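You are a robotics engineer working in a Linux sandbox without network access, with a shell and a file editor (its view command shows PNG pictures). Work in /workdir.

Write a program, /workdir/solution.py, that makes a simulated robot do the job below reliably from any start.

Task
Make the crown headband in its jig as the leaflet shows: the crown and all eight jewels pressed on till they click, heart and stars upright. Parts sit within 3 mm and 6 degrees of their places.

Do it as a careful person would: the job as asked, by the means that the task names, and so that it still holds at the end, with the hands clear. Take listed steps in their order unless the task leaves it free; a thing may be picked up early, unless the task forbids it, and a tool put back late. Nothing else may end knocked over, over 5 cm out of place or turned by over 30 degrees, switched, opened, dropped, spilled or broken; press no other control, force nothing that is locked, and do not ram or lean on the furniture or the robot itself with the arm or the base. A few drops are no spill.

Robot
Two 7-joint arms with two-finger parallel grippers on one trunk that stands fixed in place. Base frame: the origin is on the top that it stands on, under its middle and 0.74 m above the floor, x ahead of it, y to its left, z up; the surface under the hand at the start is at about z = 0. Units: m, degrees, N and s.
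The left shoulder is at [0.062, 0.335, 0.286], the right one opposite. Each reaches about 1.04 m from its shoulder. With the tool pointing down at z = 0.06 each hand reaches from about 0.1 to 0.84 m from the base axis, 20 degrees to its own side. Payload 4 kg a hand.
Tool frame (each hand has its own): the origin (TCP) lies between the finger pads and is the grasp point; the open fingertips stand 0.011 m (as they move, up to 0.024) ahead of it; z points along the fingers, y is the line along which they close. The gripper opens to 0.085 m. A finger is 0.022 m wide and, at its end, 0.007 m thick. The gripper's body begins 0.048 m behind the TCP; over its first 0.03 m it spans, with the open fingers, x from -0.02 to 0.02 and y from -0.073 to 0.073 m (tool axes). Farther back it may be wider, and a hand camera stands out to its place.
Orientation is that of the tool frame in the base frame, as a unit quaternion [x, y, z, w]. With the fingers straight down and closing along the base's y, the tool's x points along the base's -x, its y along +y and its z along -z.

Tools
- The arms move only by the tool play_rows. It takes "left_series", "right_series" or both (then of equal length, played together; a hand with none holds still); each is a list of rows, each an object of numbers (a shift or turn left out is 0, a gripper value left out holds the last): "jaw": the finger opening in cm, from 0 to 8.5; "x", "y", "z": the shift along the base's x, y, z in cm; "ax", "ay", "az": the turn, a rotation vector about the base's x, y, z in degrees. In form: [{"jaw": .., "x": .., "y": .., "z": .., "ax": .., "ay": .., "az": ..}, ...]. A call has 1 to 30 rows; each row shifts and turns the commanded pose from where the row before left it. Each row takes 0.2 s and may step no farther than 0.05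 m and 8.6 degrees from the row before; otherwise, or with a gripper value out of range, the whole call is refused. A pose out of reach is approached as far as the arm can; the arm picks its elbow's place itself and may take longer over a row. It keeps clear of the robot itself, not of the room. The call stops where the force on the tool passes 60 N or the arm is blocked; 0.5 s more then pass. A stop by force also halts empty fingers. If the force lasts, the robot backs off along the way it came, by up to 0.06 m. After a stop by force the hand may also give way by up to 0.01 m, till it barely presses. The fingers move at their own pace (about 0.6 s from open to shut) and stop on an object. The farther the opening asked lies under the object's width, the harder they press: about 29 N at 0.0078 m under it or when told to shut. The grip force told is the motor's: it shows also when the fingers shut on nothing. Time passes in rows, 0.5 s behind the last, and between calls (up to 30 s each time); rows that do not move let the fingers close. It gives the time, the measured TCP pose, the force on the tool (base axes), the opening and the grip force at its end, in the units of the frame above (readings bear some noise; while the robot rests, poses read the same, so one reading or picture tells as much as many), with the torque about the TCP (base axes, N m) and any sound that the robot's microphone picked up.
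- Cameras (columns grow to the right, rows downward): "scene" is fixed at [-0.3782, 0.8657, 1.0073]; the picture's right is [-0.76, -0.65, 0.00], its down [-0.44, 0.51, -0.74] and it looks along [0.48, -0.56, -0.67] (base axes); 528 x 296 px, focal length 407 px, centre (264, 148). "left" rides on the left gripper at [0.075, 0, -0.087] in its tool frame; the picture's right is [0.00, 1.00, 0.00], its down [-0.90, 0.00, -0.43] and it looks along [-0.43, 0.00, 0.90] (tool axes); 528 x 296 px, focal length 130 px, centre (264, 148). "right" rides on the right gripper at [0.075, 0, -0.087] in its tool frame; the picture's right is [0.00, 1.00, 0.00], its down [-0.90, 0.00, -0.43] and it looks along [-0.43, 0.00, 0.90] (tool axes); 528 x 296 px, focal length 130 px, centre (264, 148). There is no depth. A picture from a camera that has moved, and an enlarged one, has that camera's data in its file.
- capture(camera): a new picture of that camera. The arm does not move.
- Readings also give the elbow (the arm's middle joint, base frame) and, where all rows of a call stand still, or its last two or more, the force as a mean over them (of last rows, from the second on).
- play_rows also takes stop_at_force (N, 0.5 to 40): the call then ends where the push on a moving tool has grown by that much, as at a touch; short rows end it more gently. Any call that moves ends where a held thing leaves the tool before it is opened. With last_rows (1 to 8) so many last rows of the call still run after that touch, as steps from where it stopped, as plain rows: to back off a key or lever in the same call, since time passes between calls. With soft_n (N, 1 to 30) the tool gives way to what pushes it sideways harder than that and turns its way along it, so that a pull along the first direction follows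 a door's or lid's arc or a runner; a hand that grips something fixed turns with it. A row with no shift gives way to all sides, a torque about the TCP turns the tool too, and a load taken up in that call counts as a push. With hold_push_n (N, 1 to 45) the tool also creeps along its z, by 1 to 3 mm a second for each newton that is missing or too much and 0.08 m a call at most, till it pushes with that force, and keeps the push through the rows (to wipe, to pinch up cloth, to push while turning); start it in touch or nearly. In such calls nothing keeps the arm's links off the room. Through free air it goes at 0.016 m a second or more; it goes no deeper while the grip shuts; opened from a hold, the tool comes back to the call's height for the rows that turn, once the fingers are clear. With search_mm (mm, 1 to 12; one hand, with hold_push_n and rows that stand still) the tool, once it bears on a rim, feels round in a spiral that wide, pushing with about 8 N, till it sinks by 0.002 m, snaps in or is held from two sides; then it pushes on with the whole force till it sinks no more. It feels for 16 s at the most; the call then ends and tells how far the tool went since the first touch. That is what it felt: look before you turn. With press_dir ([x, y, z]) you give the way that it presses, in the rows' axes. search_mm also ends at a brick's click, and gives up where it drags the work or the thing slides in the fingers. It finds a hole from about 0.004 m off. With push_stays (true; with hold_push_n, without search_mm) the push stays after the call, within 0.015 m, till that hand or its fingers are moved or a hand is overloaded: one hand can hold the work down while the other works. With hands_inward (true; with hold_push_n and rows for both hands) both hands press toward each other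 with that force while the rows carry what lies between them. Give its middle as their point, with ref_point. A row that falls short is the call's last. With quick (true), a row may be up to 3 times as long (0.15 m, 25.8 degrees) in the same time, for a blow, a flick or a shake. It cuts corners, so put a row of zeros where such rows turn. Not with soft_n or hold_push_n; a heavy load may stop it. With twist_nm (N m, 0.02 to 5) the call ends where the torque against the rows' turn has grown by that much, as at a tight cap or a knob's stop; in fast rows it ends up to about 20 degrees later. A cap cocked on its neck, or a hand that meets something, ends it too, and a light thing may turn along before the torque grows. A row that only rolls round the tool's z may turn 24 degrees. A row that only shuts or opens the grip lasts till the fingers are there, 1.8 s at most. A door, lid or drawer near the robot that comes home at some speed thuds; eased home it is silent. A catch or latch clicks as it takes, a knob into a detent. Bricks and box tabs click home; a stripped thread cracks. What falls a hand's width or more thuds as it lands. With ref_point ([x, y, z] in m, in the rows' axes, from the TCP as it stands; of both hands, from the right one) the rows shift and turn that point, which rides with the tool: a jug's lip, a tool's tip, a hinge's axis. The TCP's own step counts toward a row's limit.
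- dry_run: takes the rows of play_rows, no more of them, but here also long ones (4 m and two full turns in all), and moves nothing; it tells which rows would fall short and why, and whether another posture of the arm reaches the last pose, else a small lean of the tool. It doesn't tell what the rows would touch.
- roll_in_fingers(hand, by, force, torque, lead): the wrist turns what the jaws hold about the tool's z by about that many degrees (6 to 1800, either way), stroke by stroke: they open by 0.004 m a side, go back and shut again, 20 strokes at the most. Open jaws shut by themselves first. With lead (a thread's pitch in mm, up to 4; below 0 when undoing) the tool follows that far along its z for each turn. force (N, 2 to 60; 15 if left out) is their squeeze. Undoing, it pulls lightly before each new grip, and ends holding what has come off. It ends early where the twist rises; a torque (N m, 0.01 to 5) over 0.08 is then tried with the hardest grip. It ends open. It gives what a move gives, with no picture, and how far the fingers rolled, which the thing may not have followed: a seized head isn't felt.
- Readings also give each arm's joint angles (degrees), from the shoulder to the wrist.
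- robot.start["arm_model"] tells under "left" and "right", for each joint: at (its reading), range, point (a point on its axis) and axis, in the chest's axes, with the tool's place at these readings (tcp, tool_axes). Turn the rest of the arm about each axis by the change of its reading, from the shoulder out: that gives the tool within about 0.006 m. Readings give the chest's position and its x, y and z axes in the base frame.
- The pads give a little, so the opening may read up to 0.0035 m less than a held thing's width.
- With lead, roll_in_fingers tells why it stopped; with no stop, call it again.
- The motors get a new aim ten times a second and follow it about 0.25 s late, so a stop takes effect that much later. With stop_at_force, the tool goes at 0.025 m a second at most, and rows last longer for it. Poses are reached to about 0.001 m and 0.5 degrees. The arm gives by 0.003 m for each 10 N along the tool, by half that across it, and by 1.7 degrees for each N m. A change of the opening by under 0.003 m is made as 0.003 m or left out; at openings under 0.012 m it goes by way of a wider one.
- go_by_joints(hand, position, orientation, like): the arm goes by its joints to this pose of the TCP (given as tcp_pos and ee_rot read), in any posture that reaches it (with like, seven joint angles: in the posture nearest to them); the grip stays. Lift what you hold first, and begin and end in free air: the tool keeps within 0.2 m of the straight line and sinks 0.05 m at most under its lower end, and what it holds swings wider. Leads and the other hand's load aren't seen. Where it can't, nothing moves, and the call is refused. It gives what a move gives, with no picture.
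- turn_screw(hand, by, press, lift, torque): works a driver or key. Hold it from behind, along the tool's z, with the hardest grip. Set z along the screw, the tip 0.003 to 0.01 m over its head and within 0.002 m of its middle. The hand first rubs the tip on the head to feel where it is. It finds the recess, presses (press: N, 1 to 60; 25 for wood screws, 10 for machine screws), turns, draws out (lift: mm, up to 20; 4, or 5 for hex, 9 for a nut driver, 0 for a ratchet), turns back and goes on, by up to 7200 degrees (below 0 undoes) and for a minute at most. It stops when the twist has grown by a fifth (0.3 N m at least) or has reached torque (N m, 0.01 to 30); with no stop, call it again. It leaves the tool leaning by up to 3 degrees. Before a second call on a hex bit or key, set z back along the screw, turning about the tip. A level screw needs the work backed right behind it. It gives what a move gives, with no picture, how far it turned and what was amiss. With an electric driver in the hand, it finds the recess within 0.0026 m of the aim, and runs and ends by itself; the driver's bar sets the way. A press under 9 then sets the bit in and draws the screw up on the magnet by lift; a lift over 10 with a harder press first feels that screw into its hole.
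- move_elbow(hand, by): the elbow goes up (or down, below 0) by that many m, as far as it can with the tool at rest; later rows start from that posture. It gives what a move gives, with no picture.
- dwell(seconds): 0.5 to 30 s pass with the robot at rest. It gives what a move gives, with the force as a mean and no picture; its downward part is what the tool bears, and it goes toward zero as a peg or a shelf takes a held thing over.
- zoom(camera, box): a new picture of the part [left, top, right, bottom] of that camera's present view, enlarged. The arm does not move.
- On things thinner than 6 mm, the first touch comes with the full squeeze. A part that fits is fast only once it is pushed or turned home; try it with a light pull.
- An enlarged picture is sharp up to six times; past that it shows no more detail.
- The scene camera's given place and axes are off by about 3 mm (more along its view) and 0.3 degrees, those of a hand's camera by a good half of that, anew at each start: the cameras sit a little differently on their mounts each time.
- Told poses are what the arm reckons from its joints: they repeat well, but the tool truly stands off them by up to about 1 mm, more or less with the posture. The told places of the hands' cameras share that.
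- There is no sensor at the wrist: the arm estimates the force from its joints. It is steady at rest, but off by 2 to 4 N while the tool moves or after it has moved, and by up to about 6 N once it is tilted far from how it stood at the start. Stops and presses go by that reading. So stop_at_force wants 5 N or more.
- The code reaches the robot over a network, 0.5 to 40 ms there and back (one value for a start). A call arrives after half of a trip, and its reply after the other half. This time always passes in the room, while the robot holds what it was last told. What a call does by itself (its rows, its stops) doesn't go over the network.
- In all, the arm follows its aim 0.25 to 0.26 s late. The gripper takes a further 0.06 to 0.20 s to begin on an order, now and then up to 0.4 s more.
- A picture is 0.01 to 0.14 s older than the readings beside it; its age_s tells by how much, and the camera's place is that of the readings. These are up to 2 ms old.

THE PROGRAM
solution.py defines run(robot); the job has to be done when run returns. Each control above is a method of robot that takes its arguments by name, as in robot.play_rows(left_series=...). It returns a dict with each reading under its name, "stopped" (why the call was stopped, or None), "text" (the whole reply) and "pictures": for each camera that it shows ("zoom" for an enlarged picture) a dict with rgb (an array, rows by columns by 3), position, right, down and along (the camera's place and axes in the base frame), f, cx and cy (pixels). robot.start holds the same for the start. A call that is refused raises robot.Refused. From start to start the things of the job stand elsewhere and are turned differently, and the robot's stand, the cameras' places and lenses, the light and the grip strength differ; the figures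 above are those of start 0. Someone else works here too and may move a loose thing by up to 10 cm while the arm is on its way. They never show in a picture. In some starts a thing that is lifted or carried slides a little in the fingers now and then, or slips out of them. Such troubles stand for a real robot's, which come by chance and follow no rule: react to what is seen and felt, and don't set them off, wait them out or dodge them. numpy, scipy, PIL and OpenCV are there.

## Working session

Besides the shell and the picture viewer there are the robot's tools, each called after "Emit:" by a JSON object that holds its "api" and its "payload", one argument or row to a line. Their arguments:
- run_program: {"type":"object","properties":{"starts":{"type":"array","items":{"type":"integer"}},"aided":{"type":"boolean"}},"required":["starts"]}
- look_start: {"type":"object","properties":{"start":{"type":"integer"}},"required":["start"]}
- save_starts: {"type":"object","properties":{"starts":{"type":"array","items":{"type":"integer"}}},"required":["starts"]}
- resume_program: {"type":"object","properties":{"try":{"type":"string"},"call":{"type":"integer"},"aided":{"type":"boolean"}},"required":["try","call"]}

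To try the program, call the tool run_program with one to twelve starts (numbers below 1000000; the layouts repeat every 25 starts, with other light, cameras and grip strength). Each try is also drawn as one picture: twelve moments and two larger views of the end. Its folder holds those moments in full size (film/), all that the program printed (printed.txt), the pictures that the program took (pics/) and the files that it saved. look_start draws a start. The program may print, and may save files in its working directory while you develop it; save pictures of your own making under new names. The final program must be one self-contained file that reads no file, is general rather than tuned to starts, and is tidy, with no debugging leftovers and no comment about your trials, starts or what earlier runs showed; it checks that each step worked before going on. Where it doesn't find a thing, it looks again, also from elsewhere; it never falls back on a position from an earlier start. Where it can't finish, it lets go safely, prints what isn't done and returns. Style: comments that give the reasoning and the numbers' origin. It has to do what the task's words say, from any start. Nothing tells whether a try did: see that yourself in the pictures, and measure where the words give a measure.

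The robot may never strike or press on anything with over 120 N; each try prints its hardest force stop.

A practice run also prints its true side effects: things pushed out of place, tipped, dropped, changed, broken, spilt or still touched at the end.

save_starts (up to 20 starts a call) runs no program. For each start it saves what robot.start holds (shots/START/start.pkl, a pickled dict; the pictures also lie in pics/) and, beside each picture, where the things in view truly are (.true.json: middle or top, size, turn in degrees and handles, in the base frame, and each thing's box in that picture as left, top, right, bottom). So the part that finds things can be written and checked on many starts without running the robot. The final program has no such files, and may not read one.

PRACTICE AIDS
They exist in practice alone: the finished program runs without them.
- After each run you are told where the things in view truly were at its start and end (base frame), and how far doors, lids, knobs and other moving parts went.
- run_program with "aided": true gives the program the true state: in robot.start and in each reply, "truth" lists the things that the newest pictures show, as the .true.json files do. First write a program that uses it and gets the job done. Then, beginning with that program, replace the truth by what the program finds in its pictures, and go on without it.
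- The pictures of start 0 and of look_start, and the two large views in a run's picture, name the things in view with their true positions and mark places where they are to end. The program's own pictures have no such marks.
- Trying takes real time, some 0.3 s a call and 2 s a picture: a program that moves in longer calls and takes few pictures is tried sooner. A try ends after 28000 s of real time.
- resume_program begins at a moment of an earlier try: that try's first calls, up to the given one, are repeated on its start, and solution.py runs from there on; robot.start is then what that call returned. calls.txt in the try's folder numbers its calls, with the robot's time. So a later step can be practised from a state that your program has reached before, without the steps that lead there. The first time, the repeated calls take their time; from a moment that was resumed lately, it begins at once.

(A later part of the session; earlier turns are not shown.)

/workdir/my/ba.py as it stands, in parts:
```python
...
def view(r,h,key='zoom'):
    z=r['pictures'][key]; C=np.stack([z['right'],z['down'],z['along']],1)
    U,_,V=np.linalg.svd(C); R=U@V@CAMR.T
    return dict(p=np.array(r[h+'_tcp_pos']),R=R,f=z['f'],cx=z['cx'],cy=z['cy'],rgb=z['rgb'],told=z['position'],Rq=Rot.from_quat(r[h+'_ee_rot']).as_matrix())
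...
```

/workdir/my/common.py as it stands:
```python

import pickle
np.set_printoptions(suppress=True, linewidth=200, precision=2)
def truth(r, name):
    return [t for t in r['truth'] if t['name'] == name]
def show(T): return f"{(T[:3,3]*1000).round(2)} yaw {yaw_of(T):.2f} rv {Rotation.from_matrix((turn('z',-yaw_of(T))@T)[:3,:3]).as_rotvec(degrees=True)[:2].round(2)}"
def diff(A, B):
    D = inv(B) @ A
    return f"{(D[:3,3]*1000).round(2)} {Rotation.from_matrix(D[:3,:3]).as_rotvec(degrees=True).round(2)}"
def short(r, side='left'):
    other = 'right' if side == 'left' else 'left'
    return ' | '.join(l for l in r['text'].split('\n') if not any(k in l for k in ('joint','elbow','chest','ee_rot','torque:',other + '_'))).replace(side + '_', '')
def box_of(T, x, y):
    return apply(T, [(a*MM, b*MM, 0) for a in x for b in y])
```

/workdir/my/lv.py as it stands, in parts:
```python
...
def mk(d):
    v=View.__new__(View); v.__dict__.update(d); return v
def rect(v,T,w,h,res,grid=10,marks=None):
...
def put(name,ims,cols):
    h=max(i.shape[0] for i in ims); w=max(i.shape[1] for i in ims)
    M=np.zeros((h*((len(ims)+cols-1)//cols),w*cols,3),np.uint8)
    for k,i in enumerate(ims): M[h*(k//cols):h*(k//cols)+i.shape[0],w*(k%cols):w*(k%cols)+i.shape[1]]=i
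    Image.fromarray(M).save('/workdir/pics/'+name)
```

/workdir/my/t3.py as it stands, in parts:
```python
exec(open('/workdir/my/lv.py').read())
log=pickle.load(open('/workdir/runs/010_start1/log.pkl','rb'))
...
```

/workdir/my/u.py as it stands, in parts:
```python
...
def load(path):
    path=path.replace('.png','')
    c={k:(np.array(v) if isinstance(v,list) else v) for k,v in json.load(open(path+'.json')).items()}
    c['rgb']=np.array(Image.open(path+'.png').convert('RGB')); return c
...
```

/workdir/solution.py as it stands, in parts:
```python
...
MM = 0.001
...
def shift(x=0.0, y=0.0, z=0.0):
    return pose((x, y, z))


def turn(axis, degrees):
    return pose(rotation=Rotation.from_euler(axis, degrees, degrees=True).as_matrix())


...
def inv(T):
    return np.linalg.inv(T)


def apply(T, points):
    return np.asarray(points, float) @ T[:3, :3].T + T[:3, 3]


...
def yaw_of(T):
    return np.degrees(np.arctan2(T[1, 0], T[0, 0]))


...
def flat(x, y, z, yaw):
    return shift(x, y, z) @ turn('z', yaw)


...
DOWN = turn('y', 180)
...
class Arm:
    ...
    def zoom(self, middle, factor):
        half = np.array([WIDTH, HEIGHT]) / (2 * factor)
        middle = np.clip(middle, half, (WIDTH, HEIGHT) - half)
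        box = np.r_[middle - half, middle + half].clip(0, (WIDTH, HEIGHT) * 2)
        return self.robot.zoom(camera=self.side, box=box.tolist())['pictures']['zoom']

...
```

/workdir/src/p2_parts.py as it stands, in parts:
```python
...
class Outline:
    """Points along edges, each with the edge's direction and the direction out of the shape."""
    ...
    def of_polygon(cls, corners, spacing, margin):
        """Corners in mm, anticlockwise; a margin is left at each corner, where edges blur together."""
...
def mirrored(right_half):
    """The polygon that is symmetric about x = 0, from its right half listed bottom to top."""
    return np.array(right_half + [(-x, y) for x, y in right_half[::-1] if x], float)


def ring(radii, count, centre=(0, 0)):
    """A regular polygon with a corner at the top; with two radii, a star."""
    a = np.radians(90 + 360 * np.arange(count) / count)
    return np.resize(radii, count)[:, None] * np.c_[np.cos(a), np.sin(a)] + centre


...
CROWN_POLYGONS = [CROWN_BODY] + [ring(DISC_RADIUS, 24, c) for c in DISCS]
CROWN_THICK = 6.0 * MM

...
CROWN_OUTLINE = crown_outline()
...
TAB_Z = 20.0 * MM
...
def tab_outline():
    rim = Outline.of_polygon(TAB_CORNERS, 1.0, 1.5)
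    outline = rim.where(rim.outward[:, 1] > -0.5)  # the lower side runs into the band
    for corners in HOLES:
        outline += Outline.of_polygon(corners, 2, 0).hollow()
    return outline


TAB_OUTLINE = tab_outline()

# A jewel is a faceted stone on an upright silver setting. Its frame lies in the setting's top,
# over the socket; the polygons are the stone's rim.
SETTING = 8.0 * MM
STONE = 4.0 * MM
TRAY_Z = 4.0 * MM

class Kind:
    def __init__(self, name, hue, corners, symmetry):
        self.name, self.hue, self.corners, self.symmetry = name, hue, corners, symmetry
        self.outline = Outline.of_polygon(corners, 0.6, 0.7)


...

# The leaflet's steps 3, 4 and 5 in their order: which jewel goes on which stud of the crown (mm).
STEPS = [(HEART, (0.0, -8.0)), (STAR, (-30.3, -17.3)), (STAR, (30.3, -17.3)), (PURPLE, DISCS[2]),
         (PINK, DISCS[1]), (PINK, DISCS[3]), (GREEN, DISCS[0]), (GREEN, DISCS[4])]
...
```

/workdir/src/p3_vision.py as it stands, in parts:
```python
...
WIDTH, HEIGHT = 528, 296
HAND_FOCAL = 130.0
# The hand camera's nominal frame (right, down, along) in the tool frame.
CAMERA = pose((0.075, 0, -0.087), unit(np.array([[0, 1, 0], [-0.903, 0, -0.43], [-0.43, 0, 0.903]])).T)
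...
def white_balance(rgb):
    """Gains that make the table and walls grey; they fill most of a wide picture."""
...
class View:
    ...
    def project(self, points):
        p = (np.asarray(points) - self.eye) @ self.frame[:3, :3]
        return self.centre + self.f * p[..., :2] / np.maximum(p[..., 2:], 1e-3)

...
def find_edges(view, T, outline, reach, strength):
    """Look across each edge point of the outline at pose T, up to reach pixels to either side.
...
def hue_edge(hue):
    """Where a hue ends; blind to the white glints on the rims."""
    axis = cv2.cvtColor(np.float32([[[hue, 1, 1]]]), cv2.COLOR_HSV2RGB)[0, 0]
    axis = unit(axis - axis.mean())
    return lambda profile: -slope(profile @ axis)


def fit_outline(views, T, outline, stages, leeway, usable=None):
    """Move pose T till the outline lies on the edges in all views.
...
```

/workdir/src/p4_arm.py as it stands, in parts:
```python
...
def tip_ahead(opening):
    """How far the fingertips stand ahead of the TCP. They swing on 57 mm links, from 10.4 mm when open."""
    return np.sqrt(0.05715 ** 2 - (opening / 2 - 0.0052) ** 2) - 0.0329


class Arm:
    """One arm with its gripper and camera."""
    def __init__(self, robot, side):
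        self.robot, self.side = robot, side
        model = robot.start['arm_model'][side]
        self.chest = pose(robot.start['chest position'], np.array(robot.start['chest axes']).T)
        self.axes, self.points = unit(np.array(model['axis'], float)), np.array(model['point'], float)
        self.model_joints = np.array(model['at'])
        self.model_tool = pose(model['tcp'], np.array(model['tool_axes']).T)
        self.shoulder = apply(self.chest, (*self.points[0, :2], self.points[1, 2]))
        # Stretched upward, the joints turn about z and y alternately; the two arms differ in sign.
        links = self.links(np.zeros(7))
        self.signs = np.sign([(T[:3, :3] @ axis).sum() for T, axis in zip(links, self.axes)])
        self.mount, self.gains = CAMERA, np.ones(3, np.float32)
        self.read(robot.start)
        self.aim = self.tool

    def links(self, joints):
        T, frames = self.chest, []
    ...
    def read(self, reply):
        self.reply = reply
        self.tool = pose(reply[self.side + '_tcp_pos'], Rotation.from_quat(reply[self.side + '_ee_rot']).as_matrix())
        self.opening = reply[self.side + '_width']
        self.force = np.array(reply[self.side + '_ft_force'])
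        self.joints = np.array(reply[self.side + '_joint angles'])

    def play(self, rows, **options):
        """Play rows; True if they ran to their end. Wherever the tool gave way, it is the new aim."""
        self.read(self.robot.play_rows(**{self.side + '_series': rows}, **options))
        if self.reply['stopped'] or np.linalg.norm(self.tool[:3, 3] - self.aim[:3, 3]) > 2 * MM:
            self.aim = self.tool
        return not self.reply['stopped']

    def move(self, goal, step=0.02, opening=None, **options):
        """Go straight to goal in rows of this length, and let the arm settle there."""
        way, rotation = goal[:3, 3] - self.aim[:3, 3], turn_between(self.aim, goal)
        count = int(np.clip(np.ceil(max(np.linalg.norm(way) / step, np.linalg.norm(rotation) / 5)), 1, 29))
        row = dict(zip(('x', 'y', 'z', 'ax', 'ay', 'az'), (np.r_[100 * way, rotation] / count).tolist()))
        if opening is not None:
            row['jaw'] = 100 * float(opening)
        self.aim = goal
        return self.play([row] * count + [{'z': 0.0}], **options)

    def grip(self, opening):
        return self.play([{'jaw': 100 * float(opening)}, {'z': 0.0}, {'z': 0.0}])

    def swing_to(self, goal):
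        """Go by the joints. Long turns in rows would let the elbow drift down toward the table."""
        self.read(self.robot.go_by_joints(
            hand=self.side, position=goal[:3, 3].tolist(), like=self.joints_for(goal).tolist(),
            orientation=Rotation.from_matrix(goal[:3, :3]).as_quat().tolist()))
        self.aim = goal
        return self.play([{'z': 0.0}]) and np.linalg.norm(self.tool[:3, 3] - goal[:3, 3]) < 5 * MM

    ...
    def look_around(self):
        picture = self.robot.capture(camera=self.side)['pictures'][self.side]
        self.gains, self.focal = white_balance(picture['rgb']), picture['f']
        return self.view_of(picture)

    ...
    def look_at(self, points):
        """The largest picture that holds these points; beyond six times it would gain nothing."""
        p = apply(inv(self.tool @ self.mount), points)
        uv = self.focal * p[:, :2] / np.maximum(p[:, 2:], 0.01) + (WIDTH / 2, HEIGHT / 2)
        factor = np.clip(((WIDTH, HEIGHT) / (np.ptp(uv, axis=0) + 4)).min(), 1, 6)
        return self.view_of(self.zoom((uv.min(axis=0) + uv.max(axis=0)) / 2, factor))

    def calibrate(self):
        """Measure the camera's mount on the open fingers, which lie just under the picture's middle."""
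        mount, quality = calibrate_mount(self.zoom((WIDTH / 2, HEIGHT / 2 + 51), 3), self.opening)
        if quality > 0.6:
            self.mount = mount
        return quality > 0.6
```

```bash
cd /workdir; tail -14 runs/011_start1/calls.txt | cut -c1-160; cat > my/e2.py <<'E'

def run(robot):
    r = robot.start
    for f in (5, 10, 15, 20, 25, 30, 35):
        r = robot.play_rows(left_series=[{'z': 0.0}] * 5, hold_push_n=f); print(f, short(r))
    print([k for k in r if 'left' not in k and 'right' not in k])
    robot.zoom(camera='left', box=[130, 70, 398, 220])
    r = robot.play_rows(left_series=[{'z': 0.1}] * 5); print(short(r))
    r = robot.play_rows(left_series=[{'z': 0.0, 'jaw': 7.5}] * 3); print(short(r))
    r = robot.play_rows(left_series=[{'z': 1.0}] * 5); print(short(r))
    robot.zoom(camera='left', box=[130, 50, 398, 200])
E
cat src/p[1-4]*.py my/common.py my/e2.py > solution.py
```

```text
29 54.8 s go_by_joints
30 55.5 s play_rows
31 55.5 s zoom
32 55.5 s zoom
33 55.5 s zoom
34 57.3 s play_rows
35 59.0 s play_rows
36 76.1 s play_rows
37 77.9 s play_rows
38 79.0 s play_rows
39 80.1 s play_rows
40 80.1 s zoom
41 81.4 s play_rows
42 81.4 s zoom
```

Emit:
{"api": "resume_program", "payload": {
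  "try": "011_start1",
  "call": 35,
  "aided": true
}}

```text
start 1: the program ran to its end; ended at 75 s after 12 calls; force stops 0; side effects: none; picture: runs/012_start1/film.png
truly, at the start (base frame, m): gold crown middle [0.161, -0.157, 0.008], turned 65.0 degrees; red heart jewel middle [0.414, -0.499, 0.01], turned -49.0 degrees; blue star jewel middle [0.449, -0.435, 0.01], turned -60.0 degrees; blue star jewel middle [0.382, -0.56, 0.01], turned -94.0 degrees; green round jewel middle [0.352, -0.464, 0.01], turned -74.0 degrees; pink round jewel middle [0.428, -0.546, 0.01], turned -65.0 degrees; purple round jewel middle [0.462, -0.484, 0.01], turned -74.0 degrees; pink round jewel middle [0.366, -0.512, 0.01], turned -54.0 degrees; green round jewel middle [0.476, -0.532, 0.01], turned -74.0 degrees; leaflet middle [0.544, -0.16, 0.133], turned -57.0 degrees; jewel tray middle [0.414, -0.498, 0.005], turned -74.0 degrees; pink headband middle [0.246, -0.32, 0.016], turned -45.0 degrees
truly, at the end (base frame, m): gold crown middle [0.303, -0.266, 0.023], turned -46.0 degrees; red heart jewel middle [0.414, -0.499, 0.01], turned -49.0 degrees; blue star jewel middle [0.449, -0.435, 0.01], turned -60.0 degrees; blue star jewel middle [0.382, -0.56, 0.01], turned -94.0 degrees; green round jewel middle [0.352, -0.464, 0.01], turned -74.0 degrees; pink round jewel middle [0.428, -0.546, 0.01], turned -65.0 degrees; purple round jewel middle [0.462, -0.484, 0.01], turned -74.0 degrees; pink round jewel middle [0.366, -0.512, 0.01], turned -54.0 degrees; green round jewel middle [0.476, -0.532, 0.01], turned -74.0 degrees; pink headband middle [0.246, -0.321, 0.016], turned -46.0 degrees; jewel tray middle [0.414, -0.498, 0.005],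 turned -74.0 degrees; leaflet middle [0.544, -0.16, 0.133], turned -57.0 degrees
5 t: 60.5 | tcp_pos: [0.3188, -0.2836, 0.042] | ft_force: [0.9, 0.3, 5.1] | mean force: [0.94, 0.43, 4.34] | width: 0.0657 | grip_force: 42.3
10 t: 62.0 | tcp_pos: [0.3191, -0.2838, 0.0418] | ft_force: [0.4, 1.2, 10.2] | mean force: [0.54, 0.86, 8.46] | width: 0.0657 | grip_force: 42.0
15 t: 63.5 | tcp_pos: [0.3191, -0.2843, 0.0411] | ft_force: [-0.7, 3.5, 14.4] | mean force: [-0.24, 2.88, 13.06] | width: 0.0657 | grip_force: 42.2 | heard: snap
20 t: 65.0 | tcp_pos: [0.3192, -0.2844, 0.0411] | ft_force: [-2.8, 6.8, 20.2] | mean force: [-2.44, 6.25, 19.05] | width: 0.0657 | grip_force: 42.1
25 t: 66.6 | tcp_pos: [0.3192, -0.2846, 0.0411] | ft_force: [-2.7, 8.5, 24.2] | mean force: [-2.59, 8.19, 23.39] | width: 0.0657 | grip_force: 42.1
30 t: 68.1 | tcp_pos: [0.3194, -0.2848, 0.0408] | ft_force: [-3.6, 10.4, 29.1] | mean force: [-3.53, 10.23, 28.42] | width: 0.0657 | grip_force: 42.7
35 t: 69.6 | tcp_pos: [0.3198, -0.2853, 0.04] | ft_force: [-5.3, 14.5, 35.8] | mean force: [-4.63, 13.22, 33.65] | width: 0.0657 | grip_force: 42.5
['stopped', 'text', 't', 'chest position', 'chest axes', 'truth', 'pictures']
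t: 71.1 | tcp_pos: [0.3201, -0.2854, 0.0399] | ft_force: [-2.3, 9.9, 28.8] | width: 0.0657 | grip_force: 43.2
t: 73.2 | tcp_pos: [0.3199, -0.2852, 0.0398] | ft_force: [0.1, -1.0, 0.1] | mean force: [0.18, -1.06, 0.29] | width: 0.0752 | grip_force: 0.0
t: 74.8 | tcp_pos: [0.319, -0.2825, 0.0699] | ft_force: [-0.1, -0.3, -0.1] | width: 0.0752 | grip_force: 0.1
```

```bash
cd /workdir; cat > my/e2.py <<'E'

def run(robot):
    r = robot.start
    def go(name, rows, **kw):
        r = robot.play_rows(left_series=rows, **kw); print(name, short(r)); return r
    go('push20', [{'z': 0.0}] * 6, hold_push_n=20)
    go('still', [{'z': 0.0}] * 2)
    go('up3', [{'z': 0.1}] * 3)
    go('up3', [{'z': 0.1}] * 3)
    go('up3', [{'z': 0.1}] * 3)
    go('down3', [{'z': -0.1}] * 3)
    go('down3', [{'z': -0.1}] * 3)
    go('open', [{'z': 0.0, 'jaw': 7.5}] * 3)
    go('up3', [{'z': 0.1}] * 3)
    go('up3', [{'z': 0.1}] * 3)
    go('up10', [{'z': 0.5}] * 2)
    go('up10', [{'z': 0.5}] * 2)
E
cat src/p[1-4]*.py my/common.py my/e2.py > solution.py
```

```text
(no output)
```

Emit:
{"api": "resume_program", "payload": {
  "try": "011_start1",
  "call": 35
}}

```text
start 1: the program ran to its end; ended at 73 s after 12 calls; force stops 0; side effects: none; picture: runs/013_start1/film.png
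truly, at the start (base frame, m): gold crown middle [0.161, -0.157, 0.008], turned 65.0 degrees; red heart jewel middle [0.414, -0.499, 0.01], turned -49.0 degrees; blue star jewel middle [0.449, -0.435, 0.01], turned -60.0 degrees; blue star jewel middle [0.382, -0.56, 0.01], turned -94.0 degrees; green round jewel middle [0.352, -0.464, 0.01], turned -74.0 degrees; pink round jewel middle [0.428, -0.546, 0.01], turned -65.0 degrees; purple round jewel middle [0.462, -0.484, 0.01], turned -74.0 degrees; pink round jewel middle [0.366, -0.512, 0.01], turned -54.0 degrees; green round jewel middle [0.476, -0.532, 0.01], turned -74.0 degrees; leaflet middle [0.544, -0.16, 0.133], turned -57.0 degrees; jewel tray middle [0.414, -0.498, 0.005], turned -74.0 degrees; pink headband middle [0.246, -0.32, 0.016], turned -45.0 degrees
truly, at the end (base frame, m): gold crown middle [0.302, -0.265, 0.023], turned -45.0 degrees; red heart jewel middle [0.414, -0.499, 0.01], turned -49.0 degrees; blue star jewel middle [0.449, -0.435, 0.01], turned -60.0 degrees; blue star jewel middle [0.382, -0.56, 0.01], turned -94.0 degrees; green round jewel middle [0.352, -0.464, 0.01], turned -74.0 degrees; pink round jewel middle [0.428, -0.546, 0.01], turned -65.0 degrees; purple round jewel middle [0.462, -0.484, 0.01], turned -74.0 degrees; pink round jewel middle [0.366, -0.512, 0.01], turned -54.0 degrees; green round jewel middle [0.476, -0.532, 0.01], turned -74.0 degrees; pink headband middle [0.245, -0.321, 0.016], turned -45.0 degrees; jewel tray middle [0.414, -0.498, 0.005], turned -74.0 degrees; leaflet middle [0.544, -0.16, 0.133], turned -57.0 degrees
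push20 t: 60.7 | tcp_pos: [0.3192, -0.2845, 0.0409] | ft_force: [-3.4, 4.5, 20.4] | mean force: [-2.1, 4.06, 15.71] | width: 0.0657 | grip_force: 42.6 | heard: snap
still t: 61.6 | tcp_pos: [0.3193, -0.2846, 0.0409] | ft_force: [-3.2, 4.2, 20.1] | mean force: [-3.3, 4.24, 20.15] | width: 0.0657 | grip_force: 42.1
up3 t: 62.7 | tcp_pos: [0.3193, -0.2846, 0.0409] | ft_force: [-1.4, 2.8, 15.8] | width: 0.0657 | grip_force: 41.9
up3 t: 63.9 | tcp_pos: [0.3193, -0.2846, 0.0409] | ft_force: [-0.8, 0.9, 11.6] | width: 0.0657 | grip_force: 42.2
up3 t: 65.0 | tcp_pos: [0.3191, -0.2844, 0.0409] | ft_force: [-0.3, -0.7, 7.4] | width: 0.0657 | grip_force: 42.2
down3 t: 66.1 | tcp_pos: [0.3191, -0.2844, 0.0409] | ft_force: [-2.3, 3.6, 12.5] | width: 0.0657 | grip_force: 42.5
down3 t: 67.2 | tcp_pos: [0.3192, -0.2845, 0.0409] | ft_force: [-3.2, 5.6, 16.7] | width: 0.0657 | grip_force: 41.9
open t: 68.9 | tcp_pos: [0.3191, -0.2843, 0.0408] | ft_force: [1.2, -0.5, 0.5] | mean force: [1.15, -0.46, 0.74] | width: 0.0752 | grip_force: 0.1
up3 t: 70.0 | tcp_pos: [0.3192, -0.2843, 0.0352] | ft_force: [1.6, -2.2, 4.2] | width: 0.0752 | grip_force: 0.6
up3 t: 71.3 | tcp_pos: [0.3187, -0.2827, 0.0359] | ft_force: [-0.7, 0.3, 0.5] | width: 0.0752 | grip_force: 0.1
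up10 t: 72.2 | tcp_pos: [0.3186, -0.2827, 0.0457] | ft_force: [0.5, -0.2, 0.6] | width: 0.0752 | grip_force: 0.1
up10 t: 73.1 | tcp_pos: [0.3189, -0.2836, 0.057] | ft_force: [-0.3, -0.2, 0.1] | width: 0.0752 | grip_force: 0.2
```

```bash
cd /workdir; python3 - <<'E'
s=open('src/p2_parts.py').read()
i=s.index("class Kind:"); j=s.index("# The leaflet's steps")
s=s[:i]+'''PAD_WIDTH = 22.0


class Grip:
    """The pads laid against a shape: they close along its y turned by angle, across mm to the side."""

    def __init__(self, polygons, angle, across=0.0):
        edge = np.concatenate([Outline.of_polygon(p, 0.2, 0).points for p in polygons])
        x, y, _ = apply(turn('z', -angle), edge).T
        y = y[np.abs(x / MM - across) < PAD_WIDTH / 2]
        self.width, self.across = np.ptp(y), across
        self.frame = turn('z', angle) @ shift(across * MM, y.min() + self.width / 2)


class Kind:
    """A kind of part. Its sides go down by thick; rest_z is its frame's usual height at the start."""

    def __init__(self, name, hue, polygons, outline, symmetry, thick, rest_z, grips):
        self.name, self.hue, self.polygons, self.outline = name, hue, polygons, outline
        self.symmetry, self.thick, self.rest_z = symmetry, thick, rest_z
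        self.grips = [Grip(polygons, *grip) for grip in grips]
        self.radius = np.linalg.norm(outline.points, axis=1).max()


def jewel(name, hue, corners, symmetry, grip_angle=0):
    return Kind(name, hue, [corners], Outline.of_polygon(corners, 0.6, 0.7), symmetry, SETTING, TRAY_Z + SETTING,
                [(grip_angle,)])


# Each spike of the crown stands square on a piece of its arc, which gives five grips.
CROWN = Kind('crown', None, CROWN_POLYGONS, CROWN_OUTLINE, 360, CROWN_THICK, 18 * MM,
             [(0, 0), (-15.8, 25), (15.8, -25), (-32.1, 48), (32.1, -48)])
# Heart and star are held point against two points, the round jewels by two flats: none can turn.
HEART = jewel('red heart', 358, mirrored([(0, -11.6), (5.8, -6.9), (10.4, -1.1), (11.6, 3.8), (9.2, 8.5),
                                          (4.9, 9.4), (0, 5.6)]), 360)
STAR = jewel('blue star', 212, ring((11.1, 5.6), 10), 72)
PURPLE, PINK, GREEN = (jewel(name + ' round jewel', hue, ring(7.7, 10), 36, 18)
                       for name, hue in (('purple', 268), ('pink', 340), ('green', 110)))
JEWELS = [HEART, STAR, PURPLE, PINK, GREEN]

'''+s[j:]
s=s.replace("CROWN_THICK = 6.0 * MM","CROWN_THICK = 7.0 * MM")
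s=s.replace("TAB_OUTLINE = tab_outline()\n","TAB_OUTLINE = tab_outline()\nBAND_HUE = 338\n# Where the crown's frame lies when its pegs are home in the holes.\nCROWN_SEAT = shift(y=18.0 * MM, z=7.5 * MM)\n")
open('src/p2_parts.py','w').write(s)

s=open('src/p4_arm.py').read()
i=s.index("    def play(self"); j=s.index("    def move(self")
s=s[:i]+'''    def play(self, rows, **options):
        """Play rows; True if they ran to their end. A stop leaves the commanded pose where the tool is."""
        self.read(self.robot.play_rows(**{self.side + '_series': rows}, **options))
        self.clicked |= any(sound in self.reply['text'] for sound in ('snap', 'click'))
        if self.reply['stopped']:
            self.aim = self.tool
        return not self.reply['stopped']

'''+s[j:]
s=s.replace("self.aim = self.tool\n\n    def links","self.aim, self.clicked = self.tool, False\n\n    def links")
s=s.replace("self.mount, self.gains = CAMERA, np.ones(3, np.float32)","self.mount, self.gains, self.focal = CAMERA, np.ones(3, np.float32), robot.start['pictures'][side]['f']")
s=s.replace("self.gains, self.focal = white_balance(picture['rgb']), picture['f']","self.gains = white_balance(picture['rgb'])")
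open('src/p4_arm.py','w').write(s)
s=open('src/p3_vision.py').read()
s=s.replace("HAND_FOCAL = 130.0\n","")
open('src/p3_vision.py','w').write(s)
E
cat > my/e3.py <<'E'

def run(robot):
    L, R = Arm(robot, 'left'), Arm(robot, 'right')
    log = {}
    for a in (L, R):
        a.move(shift(z=max(0, 0.31 - a.tool[2, 3])) @ a.tool, 0.04)
    R.swing_to(flat(0.30, -0.55, 0.33, 180) @ DOWN)
    L.swing_to(flat(0.275, 0.17, 0.33, 180) @ DOWN)
    for a in (L, R):
        a.look_around(); a.calibrate()
    t = truth(robot.start, 'pink headband')[0]; tab = flat(*t['centre'][:2], TAB_Z, t['yaw']) @ shift(y=0.0595)
    t = truth(robot.start, 'gold crown')[0]; crown = flat(*t['centre'][:2], 0.0135, t['yaw'])
    def grasp(kind, g, flip, lean):
        return g.frame @ shift(z=-kind.thick + 1.5 * MM + 0.011 * abs(np.sin(np.radians(lean)))) @ turn('z', flip) @ turn('y', lean) @ DOWN @ shift(z=-tip_ahead(g.width))
    def hidden(view, T):
        return ((view.eye - apply(T, CROWN_OUTLINE.points)) * (CROWN_OUTLINE.outward @ T[:3, :3].T)).sum(axis=1) < 0.01
    def press(a, home, limit=32):
        a.clicked = False
        for d in (6, 3, 0, -3, -6, -9, -12, -15, -18, -21, -24):
            a.move(shift(z=d * MM) @ home, 0.0015)
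            print('  ', d, (1000 * (a.tool - home)[:3, 3]).round(1), a.force, a.opening, a.clicked)
            if a.clicked or a.force[2] > limit: break
        a.move(shift(z=a.tool[2, 3] - home[2, 3]) @ home, 0.005); print('   unloaded', (1000 * (a.tool - home)[:3, 3]).round(1), a.force)
    g = CROWN.grips[1]; G = grasp(CROWN, g, 180, 0); W = g.width; seat = CROWN_SEAT
    L.swing_to(flat(0.25, -0.1, 0.33, yaw_of(tab) + 180) @ DOWN)
    L.swing_to(shift(z=0.09) @ tab @ seat @ G)
    log['before'] = [L.look_at(box_of(tab, (-65, 65), (-125, 65)))], tab
    V = [L.look_at(box_of(tab, (-34, 34), (-18, 18)))]
    T1, q = fit_outline(V, tab, TAB_OUTLINE, [(0.004, hue_edge(338)), (0.002, hue_edge(338)), (0.001, hue_edge(338)), (0.0006, any_edge)], (5, 5, 0.5, 0.1, 0.1, 3))
    L.move(shift(z=0.02) @ T1 @ seat @ G)
    V.append(L.look_at(box_of(T1, (-28, 28), (-12, 12))))
    tab, q = fit_outline(V, T1, TAB_OUTLINE, [(0.001, hue_edge(338)), (0.0006, any_edge), (0.0006, any_edge)], (5, 5, 0.5, 0.1, 0.1, 3))
    print('tab2', show(tab), q)
    log['tab'] = V, tab
    L.move(shift(z=0.12) @ tab @ seat @ G)
    L.swing_to(shift(z=0.10) @ crown @ G)
    V = [L.look_at(box_of(crown, (-80, 80), (-55, 58)))]
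    C1, q = fit_outline(V, crown, CROWN_OUTLINE, [(0.005, gold_edge), (0.003, gold_edge), (0.0015, any_edge), (0.001, any_edge)], (10, 10, 10, 10, 10, 6), hidden)
    L.move(shift(z=0.035) @ C1 @ G)
    V.append(L.look_at(box_of(C1, (-72, 72), (-45, 48))))
    crown, q = fit_outline(V, C1, CROWN_OUTLINE, [(0.002, any_edge), (0.0012, any_edge), (0.0007, any_edge)], (10, 10, 10, 10, 10, 6), hidden)
    L.move(crown @ shift(z=0.015) @ G, opening=W + 0.008)
    L.move(crown @ G, 0.005, stop_at_force=8)
    L.grip(W - 0.012)
    held = inv(L.tool) @ crown
    L.move(shift(z=0.10) @ L.aim, 0.01)
    L.swing_to(shift(z=0.06) @ tab @ seat @ G)
    C = L.tool @ held
    V = [L.look_at(box_of(C, (-72, 0), (-45, 48))), L.look_at(box_of(C, (0, 72), (-45, 48)))]
    C2, q = fit_outline(V, C, CROWN_OUTLINE, [(0.003, gold_edge), (0.0015, any_edge), (0.001, any_edge), (0.0007, any_edge)], (3, 3, 3, 3, 3, 3), hidden)
    print('held', diff(C2, C), q)
    held = inv(V[0].tool) @ C2
    press(L, tab @ seat @ inv(held))
    L.grip(W + 0.008)
    L.move(shift(z=0.02) @ L.aim, 0.01); L.move(shift(z=0.015) @ L.aim, 0.01, opening=0.085)
    C = tab @ seat
    V = [L.look_at(box_of(C, (-72, 72), (-45, 48)))]
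    L.move(shift(z=0.09) @ tab @ seat @ G)
    V.append(L.look_at(box_of(C, (-72, 72), (-45, 48))))
    C2, q = fit_outline(V, C, CROWN_OUTLINE, [(0.004, gold_edge), (0.002, any_edge), (0.001, any_edge), (0.0007, any_edge)], (3, 3, 3, 3, 3, 3), hidden)
    print('seated', diff(C2, tab), q)
    log['after'] = [L.look_at(box_of(tab, (-65, 65), (-125, 65)))], C2
    L.swing_to(flat(0.22, 0.1, 0.25, 180) @ DOWN)
    crown = C2
    for kind, (x, y), name, k in ((HEART, STEPS[0][1], 'red heart jewel', 0), (STAR, STEPS[2][1], 'blue star jewel', 0), (PURPLE, STEPS[3][1], 'purple round jewel', 0)):
        t = truth(robot.start, name)[k]; J = flat(*t['centre'][:2], 0.012, t['yaw'])
        g = kind.grips[0]; W = g.width
        lean = 6 if kind is HEART else 0
        G = grasp(kind, g, 180, lean)
        if kind is HEART:
            R.swing_to(shift(z=0.09) @ crown @ G); V = [R.look_at(box_of(crown, (-72, 72), (-45, 48)))]
            R.move(shift(z=0.04) @ crown @ G); V.append(R.look_at(box_of(crown, (-72, 72), (-45, 48))))
            C2, q = fit_outline(V, crown, CROWN_OUTLINE, [(0.003, gold_edge), (0.002, any_edge), (0.001, any_edge), (0.0007, any_edge)], (3, 3, 3, 1, 1, 3), hidden)
            print('crown by right', diff(C2, crown), q); crown = C2; log['crownR'] = V, C2
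            R.move(shift(z=0.05) @ R.aim)
        R.swing_to(shift(z=0.08) @ J @ G)
        V = [R.look_at(box_of(J, (-15, 15), (-15, 15)))]
        e = hue_edge(kind.hue)
        J1, q = fit_outline(V, J, kind.outline, [(0.003, e), (0.0015, e), (0.0008, e)], (5, 5, 0.5, 0.3, 0.3, 10)); print(name, diff(J1, J), q)
        R.move(shift(z=0.025) @ J1 @ G, opening=W + 0.012)
        V.append(R.look_at(box_of(J1, (-15, 15), (-15, 15))))
        J2, q = fit_outline(V, J1, kind.outline, [(0.0015, e), (0.0008, e)], (5, 5, 3, 0.3, 0.3, 10)); print(name, diff(J2, J), q)
        R.move(J2 @ G, 0.005, stop_at_force=8)
        V.append(R.look_at(box_of(J1, (-15, 15), (-15, 15))))
        J3, q = fit_outline(V, J2, kind.outline, [(0.0008, e), (0.0008, e)], (5, 5, 3, 0.3, 0.3, 10)); print(name, diff(J3, J), q, R.reply['stopped'])
        log[name] = V, J3
        R.grip(W - 0.010); print('width', W, R.opening, R.reply['right_grip_force'])
        held = inv(R.tool) @ J3
        R.move(shift(z=0.07) @ R.aim, 0.01)
        S = crown @ shift(x * MM, y * MM, SETTING)
        R.swing_to(shift(z=0.05) @ S @ G)
        C = R.tool @ held
        V = [R.look_at(box_of(C, (-15, 15), (-15, 15)))]
        C2, q = fit_outline(V, C, kind.outline, [(0.0015, e), (0.0008, e), (0.0008, e)], (2, 2, 0.3, 1, 1, 10)); print('held', diff(C2, C), q)
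        log[name + 'held'] = V + [R.look_at(box_of(crown, (-72, 72), (-45, 48)))], C2
        held = inv(V[0].tool) @ C2
        press(R, S @ inv(held))
        R.grip(W + 0.008)
        R.move(shift(z=0.025) @ R.aim, 0.01); R.move(shift(z=0.015) @ R.aim, 0.01, opening=0.085)
        V = [R.look_at(box_of(crown, (-72, 72), (-45, 48)))]; U = [R.look_at(box_of(S, (-15, 15), (-15, 15)))]
        R.move(shift(z=0.05) @ R.aim)
        V += [R.look_at(box_of(crown, (-72, 72), (-45, 48)))]; U += [R.look_at(box_of(S, (-15, 15), (-15, 15)))]
        C2, q = fit_outline(V, crown, CROWN_OUTLINE, [(0.002, any_edge), (0.001, any_edge), (0.0007, any_edge)], (3, 3, 1, 0.5, 0.5, 3), hidden)
        print('crown', diff(C2, crown), q); crown = C2
        J3, q = fit_outline(U, S, kind.outline, [(0.002, e), (0.001, e), (0.0008, e)], (5, 5, 3, 0.3, 0.3, 10)); print('on crown', diff(J3, crown), q)
        log[name + 'on'] = V + U, J3
    pickle.dump({k: ([vars(v) for v in x[0]], x[1]) for k, x in log.items()}, open('log.pkl', 'wb'))
E
cat src/p[1-4]*.py my/common.py my/e3.py > solution.py; python3 -c "
exec(open('solution.py').read())
for k in [CROWN]+JEWELS: print(k.name,[(round(g.width*1000,1),show(g.frame)) for g in k.grips])"
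```

```text
crown [(np.float64(74.6), '[0.   8.55 0.  ] yaw 0.00 rv [0. 0.]'), (np.float64(66.1), '[26.07  0.31  0.  ] yaw -15.80 rv [0. 0.]'), (np.float64(66.1), '[-26.07   0.31   0.  ] yaw 15.80 rv [0. 0.]'), (np.float64(60.5), '[ 48.84 -12.47   0.  ] yaw -32.10 rv [0. 0.]'), (np.float64(60.5), '[-48.84 -12.47   0.  ] yaw 32.10 rv [0. 0.]')]
red heart [(np.float64(20.9), '[ 0.   -1.08  0.  ] yaw 0.00 rv [0. 0.]')]
blue star [(np.float64(19.9), '[0.   1.04 0.  ] yaw 0.00 rv [0. 0.]')]
purple round jewel [(np.float64(14.6), '[0. 0. 0.] yaw 18.00 rv [0. 0.]')]
pink round jewel [(np.float64(14.6), '[0. 0. 0.] yaw 18.00 rv [0. 0.]')]
green round jewel [(np.float64(14.6), '[0. 0. 0.] yaw 18.00 rv [0. 0.]')]
```

Emit:
{"api": "run_program", "payload": {
  "starts": [1],
  "aided": true
}}

```text
start 1: the program ran to its end; ended at 191 s after 138 calls; force stops 0; side effects: none; picture: runs/014_start1/film.png
truly, at the start (base frame, m): gold crown middle [0.161, -0.157, 0.008], turned 65.0 degrees; red heart jewel middle [0.414, -0.499, 0.01], turned -49.0 degrees; blue star jewel middle [0.449, -0.435, 0.01], turned -60.0 degrees; blue star jewel middle [0.382, -0.56, 0.01], turned -94.0 degrees; green round jewel middle [0.352, -0.464, 0.01], turned -74.0 degrees; pink round jewel middle [0.428, -0.546, 0.01], turned -65.0 degrees; purple round jewel middle [0.462, -0.484, 0.01], turned -74.0 degrees; pink round jewel middle [0.366, -0.512, 0.01], turned -54.0 degrees; green round jewel middle [0.476, -0.532, 0.01], turned -74.0 degrees; leaflet middle [0.544, -0.16, 0.133], turned -57.0 degrees; jewel tray middle [0.414, -0.498, 0.005], turned -74.0 degrees; pink headband middle [0.246, -0.32, 0.016], turned -45.0 degrees
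truly, at the end (base frame, m): gold crown middle [0.303, -0.265, 0.023], turned -46.0 degrees; red heart jewel middle [0.296, -0.272, 0.033], turned -45.0 degrees; blue star jewel middle [0.404, -0.436, 0.01], turned 76.0 degrees; blue star jewel middle [0.382, -0.56, 0.01], turned -94.0 degrees; green round jewel middle [0.352, -0.464, 0.01], turned -74.0 degrees; pink round jewel middle [0.428, -0.546, 0.01], turned -65.0 degrees; purple round jewel middle [0.329, -0.24, 0.033], turned -46.0 degrees; pink round jewel middle [0.366, -0.512, 0.01], turned -54.0 degrees; green round jewel middle [0.476, -0.532, 0.01], turned -74.0 degrees; pink headband middle [0.247, -0.32, 0.016], turned -46.0 degrees; leaflet middle [0.544, -0.16, 0.133], turned -57.0 degrees; jewel tray middle [0.414, -0.498, 0.005], turned -74.0 degrees
 True
   unloaded [-0.   0.4  0.2] [ 1.3 -0.5  1.6]
seated [-0.35 17.94  8.06] [ 0.33 -0.2  -0.26] 0.9121621621621622
crown by right [ 0.59  0.3  -0.5 ] [-0.5 -0.1  0.2] 0.9090909090909091
red heart jewel [-0.68  0.86  0.52] [0.05 0.11 0.06] 1.0
red heart jewel [-0.31  0.82  1.55] [0.07 0.16 0.13] 1.0
red heart jewel [-0.44  0.83  1.06] [0.1  0.28 0.15] 0.9333333333333333 None
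width 0.02091603194103194 0.0217 42.7
held [ 0.3  -0.37  0.04] [-0.56  1.29 -0.32] 0.6222222222222222
   6 [0.8 0.4 6.6] [ 0.9 -0.4  0.8] 0.0217 False
   3 [0.8 0.3 3.3] [ 2.  -0.9  0.4] 0.0217 False
   0 [0.9 0.2 1.4] [ 1.1 -1.4  0.8] 0.0217 False
   -3 [1.  0.1 1. ] [-1.6 -1.1  9.2] 0.0217 False
   -6 [ 0.6 -0.   0.2] [-3.4 -2.7 17.5] 0.0217 True
   unloaded [ 0.9 -0.2  0.6] [-1.3 -1.5  0.4]
crown [ 1.09  0.21 -0.09] [-0.14 -0.2  -0.64] 0.917098445595855
on crown [-0.14 -7.99  8.13] [0.16 0.21 1.13] 0.9888888888888889
blue star jewel [ 0.79 -1.24  0.42] [-0.    0.08 -0.02] 0.57
blue star jewel [ 1.93 -1.18  3.19] [0.01 0.14 0.11] 0.655
blue star jewel [ 2.01 -1.18  3.21] [0.   0.21 0.19] 0.6333333333333333 None
width 0.01994563467176378 0.0209 42.7
held [-0.34  0.13 -0.01] [0.12 0.   3.25] 0.11
   6 [0.5 0.3 6.8] [ 0.7 -1.9  0.3] 0.0091 False
   3 [0.2 0.  3.4] [ 2.5 -1.1  0.7] 0.0091 False
   0 [ 0.4  0.4 -0. ] [ 2.2 -0.7  1. ] 0.0091 False
   -3 [-0.2  0.4 -2.2] [ 1.  -0.6  0.3] 0.0091 False
   -6 [ 0.1  0.5 -2.5] [ 0.1 -2.   8.7] 0.0091 False
   -9 [ 0.2  0.5 -2.5] [-0.8 -2.5 17.7] 0.0095 False
   -12 [ 0.2  0.6 -2.6] [-1.9 -2.6 26.3] 0.0095 False
   -15 [ 0.3  0.6 -2.6] [-2.9 -2.6 35.1] 0.0099 False
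   unloaded [ 0.2  0.5 -2.3] [ 1.6 -1.2  0.9]
crown [ 0.51  0.2  -0.12] [ 0.3   0.13 -0.05] 0.9523809523809523
on crown [ 29.79 -17.43   8.28] [-0.3  -0.13  0.05] 0.0
purple round jewel [-0.22  0.07 -0.49] [ 0.02 -0.06  0.5 ] 1.0
purple round jewel [-0.19  0.16 -0.31] [ 0.01 -0.01  0.13] 1.0
purple round jewel [0.07 0.28 0.36] [0.01 0.   0.28] 0.9388888888888889 None
width 0.014646270350945368 0.0148 37.1
held [-0.01 -0.43  0.05] [0.19 1.61 0.44] 0.7666666666666667
   6 [ 0.3 -1.   6.8] [ 1.2 -1.5 -1.5] 0.0148 False
   3 [ 0.7 -0.6  4.5] [ 1.9 -0.6 -0.4] 0.0148 False
   0 [ 0.4 -0.7  1.2] [ 1.4 -0.7 -0.3] 0.0148 False
   -3 [ 0.8 -0.5  0.7] [ 0.4 -0.5  5.6] 0.0148 False
   -6 [ 0.4 -0.7 -0.6] [ 0.4 -1.2 12. ] 0.0148 True
   unloaded [ 0.2 -0.8  0.3] [ 2.1  0.3 -0.1]
crown [ 0.95  0.06 -0.02] [-0.13  0.22 -0.19] 0.7471590909090909
on crown [-0.27 36.6   8.13] [ 0.1  -0.12  0.42] 1.0
```

```bash
cd /workdir; head -c 1100 runs/014_start1/printed.txt; cat >> my/lv.py <<'E'
def draw(v,T,outline,col=(0,255,0)):
    im=v.rgb.clip(0,255).astype(np.uint8).copy()
    for p in v.project(apply(T,outline.points))[::2]:
        if np.abs(p).max()<2000: cv2.circle(im,(int(round((p[0]-.5)*16)),int(round((p[1]-.5)*16))),10,col,-1,cv2.LINE_AA,4)
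    return im
E
cat > my/t4.py <<'E'
exec(open('/workdir/my/lv.py').read())
log=pickle.load(open('/workdir/runs/014_start1/log.pkl','rb'))
ims=[]
V,T=log['blue star jewel']; ims+=[draw(mk(d),T,STAR.outline) for d in V]
V,T=log['red heart jewelheld']; ims+=[draw(mk(d),T,HEART.outline) for d in V]
V,T=log['purple round jewelheld']; ims+=[draw(mk(d),T,PURPLE.outline) for d in V[:1]]
V,T=log['purple round jewelon']; ims+=[draw(mk(d),T,PURPLE.outline) for d in V[:3]]
put('m1.png',ims,3)
E
python3 my/t4.py; grep -n "heard\|stopped\|left the" runs/014_start1/calls.txt | head
```

```text
tab2 [ 287.63 -277.15   20.63] yaw -45.00 rv [-0.    0.05] 0.9801980198019802
held [-0.87  0.4  -1.86] [-0.91 -1.17 -0.24] 0.8870056497175142
   6 [-0.2  0.2  6.3] [0.4 1.3 0.1] 0.0657 False
   3 [-0.2  0.2  3.2] [ 0.2 -0.5  0.5] 0.0657 False
   0 [-0.   0.   1.5] [ 0.6 -0.7  2.9] 0.0657 False
   -3 [ 0.2 -0.2  1.1] [-0.5  1.1  6.5] 0.0657 False
   -6 [ 0.3 -0.4  1. ] [-0.7  1.3  9.4] 0.0657 False
   -9 [ 0.2 -0.6  0.2] [ 1.3  1.7 12.6] 0.0657 True
   unloaded [-0.   0.4  0.2] [ 1.3 -0.5  1.6]
seated [-0.35 17.94  8.06] [ 0.33 -0.2  -0.26] 0.9121621621621622
crown by right [ 0.59  0.3  -0.5 ] [-0.5 -0.1  0.2] 0.9090909090909091
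red heart jewel [-0.68  0.86  0.52] [0.05 0.11 0.06] 1.0
red heart jewel [-0.31  0.82  1.55] [0.07 0.16 0.13] 1.0
red heart jewel [-0.44  0.83  1.06] [0.1  0.28 0.15] 0.9333333333333333 None
width 0.02091603194103194 0.0217 42.7
held [ 0.3  -0.37  0.04] [-0.56  1.29 -0.32] 0.6222222222222222
   6 [0.8 0.4 6.6] [ 0.9 -0.4  0.8] 0.0217 False
   3 [0.8 0.3 3.3] [ 2.  -0.9  0.4] 0.0217 False
   0 [0.9 0.2 1.4] [ 1.1 -1.4  0.8] 0.0217 False
   -3 [1.  0.1 1. ] [-1.
```

View /workdir/pics/m1.png

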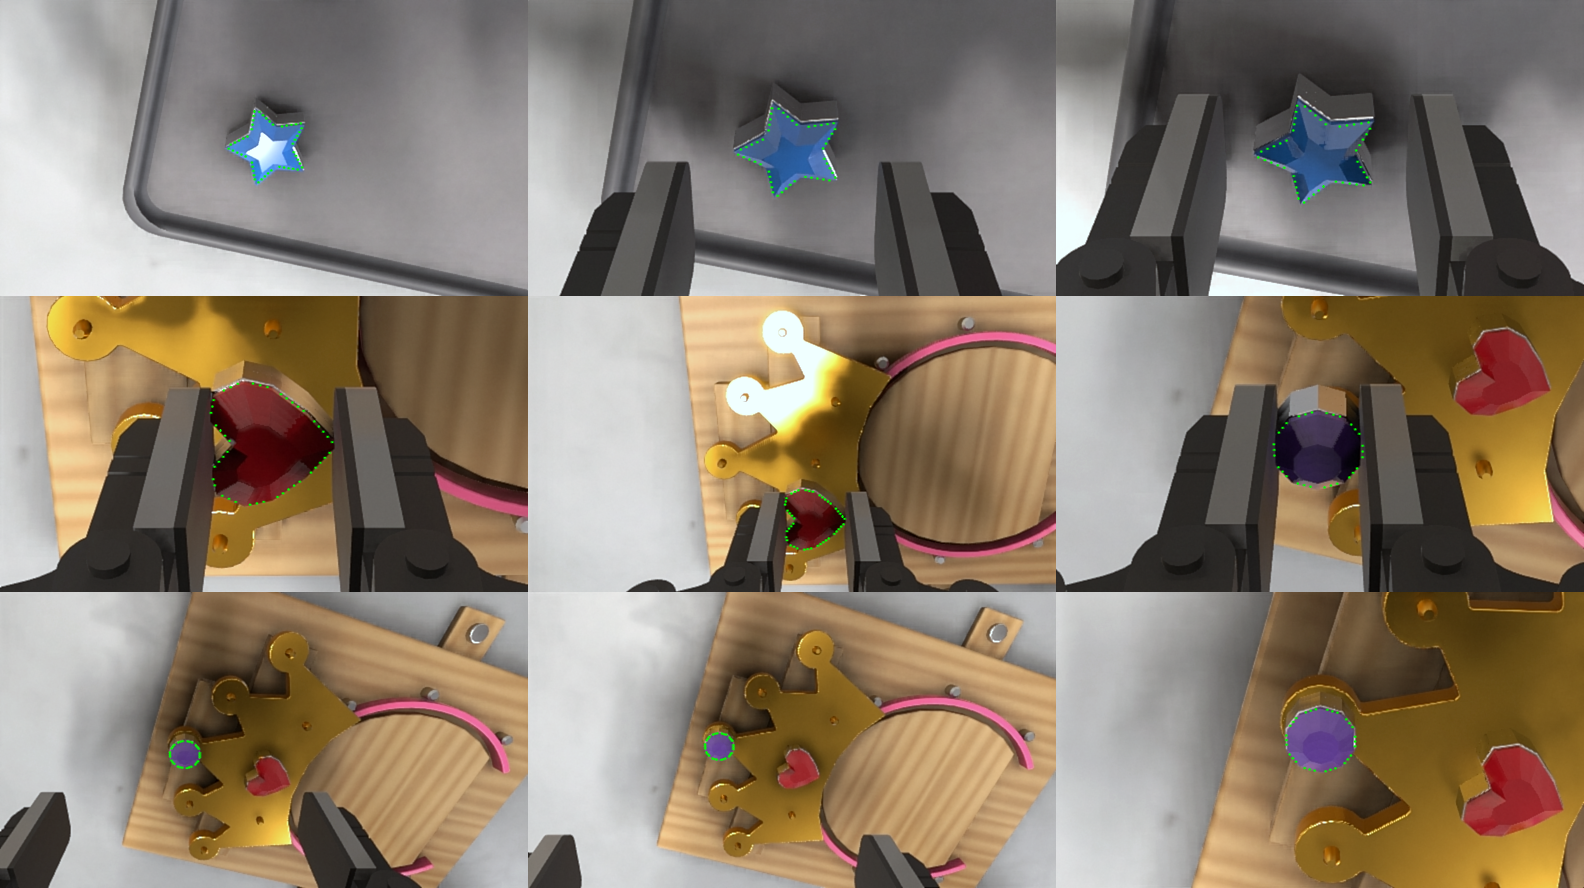

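```bash
cd /workdir; cat > my/t5.py <<'E'
exec(open('/workdir/my/lv.py').read())
log=pickle.load(open('/workdir/runs/014_start1/log.pkl','rb'))
def refine(V,T,make,p0,e,zfix=None):
    x=np.zeros(4); p=np.array(p0,float); 
    base=T.copy()
    if zfix: base[2,3]=zfix
    def at(x): return base@shift(*x[:3]*MM)@turn('z',x[3])
    for reach in (1.5,1.0,.7,.7):
        S=[]
        c0=make(p); o=Outline.of_polygon(c0,.3,.9)
        # edge index / fraction of each point
        idx=[];fr=[]
        for pt in o.points[:,:2]/MM:
            a=c0;b=np.roll(c0,-1,0);t=((pt-a)*(b-a)).sum(1)/((b-a)**2).sum(1);d=np.linalg.norm(a+t.clip(0,1)[:,None]*(b-a)-pt,axis=1);k=d.argmin();idx.append(k);fr.append(t[k])
        idx=np.array(idx);fr=np.array(fr)
        for v in V:
            pm=v.f/((at(x)[:3,3]-v.eye)@v.frame[:3,2]); uv,ac,f=find_edges(v,at(x),o,reach*MM*pm,e); S.append((v,uv,ac/pm,f))
        def res(z):
            c=make(z[4:]); P=np.c_[c[idx]+(np.roll(c,-1,0)[idx]-c[idx])*fr[:,None],0*fr]*MM
            return np.concatenate([((v.project(apply(at(z[:4]),P))-uv)*ac).sum(1)[f]/MM for v,uv,ac,f in S]+[(z[4:]-p0)*.05])
        r=least_squares(res,np.r_[x,p],loss='cauchy',f_scale=.15); x,p=r.x[:4],r.x[4:]
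    print(show(at(x)),p,'med',np.median(np.abs(r.fun)).round(3)); return at(x),make(p)
ims=[]
for name,kind,make,p0 in (('blue star jewel',STAR,lambda p:ring(p,10),[11.5,6]),('purple round jewel',PURPLE,lambda p:ring(p[0],10),[7.8]),
   ('red heart jewel',HEART,lambda p:mirrored([(0,p[0]),*p[1:11].reshape(5,2).tolist(),(0,p[11])]),[-11.6,5.8,-6.9,10.4,-1.1,11.6,3.8,9.2,8.5,4.9,9.4,5.6])):
    V,T=log[name]; V=[mk(d) for d in V]
    T=T.copy()
    if kind is STAR: T=T@shift(-1.5*MM)
    for e in (hue_edge(kind.hue),any_edge):
        A,c=refine(V,T,make,p0,e,.012)
    A,c=refine(V,T,make,p0,hue_edge(kind.hue),.012)
    ims+=[rect(v,A,30,30,.08,0,c) for v in V]
    if name+'on' in log and kind is not STAR:
        V,T=log[name+'on']; refine([mk(d) for d in V[2:]],T,make,p0,hue_edge(kind.hue))
        ims.append(rect(mk(V[2]),T,30,30,.08,0,c))
    else: ims.append(ims[-1])
put('m1.png',ims,4)
E
python3 my/t5.py
```

```text
[ 448.24 -436.07   12.43] yaw -59.90 rv [0.   0.21] [11.28  6.28] med 0.071
[ 448.44 -436.44   12.57] yaw -59.49 rv [0.01 0.21] [11.79  6.5 ] med 0.104
[ 448.24 -436.07   12.43] yaw -59.90 rv [0.   0.21] [11.28  6.28] med 0.071
[ 462.4  -484.17   12.77] yaw -73.66 rv [0.01 0.  ] [7.63] med 0.09
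[ 462.74 -484.78   13.54] yaw -73.47 rv [0.01 0.  ] [7.82] med 0.101
[ 462.4  -484.17   12.77] yaw -73.66 rv [0.01 0.  ] [7.63] med 0.09
[ 328.67 -240.1    35.32] yaw -45.54 rv [-0.03 -0.24] [7.76] med 0.044
[ 414.15 -497.8    12.17] yaw -48.84 rv [0.1  0.28] [-11.86   6.05  -6.79  10.63  -1.05  11.79   3.75   9.34   8.62   4.83   9.45   5.59] med 0.056
[ 414.39 -498.2    12.41] yaw -47.93 rv [0.11 0.28] [-12.25   6.41  -6.71  10.87  -1.08  12.01   3.97   9.48   8.81   4.65   9.75   5.18] med 0.073
[ 414.15 -497.8    12.17] yaw -48.84 rv [0.1  0.28] [-11.86   6.05  -6.79  10.63  -1.05  11.79   3.75   9.34   8.62   4.83   9.45   5.59] med 0.056
[ 296.01 -270.69   37.22] yaw -44.56 rv [-0.15 -0.25] [-11.54   5.78  -6.81  10.4   -1.02  11.5    3.75   9.24   8.44   4.98   9.26   5.62] med 0.046
```

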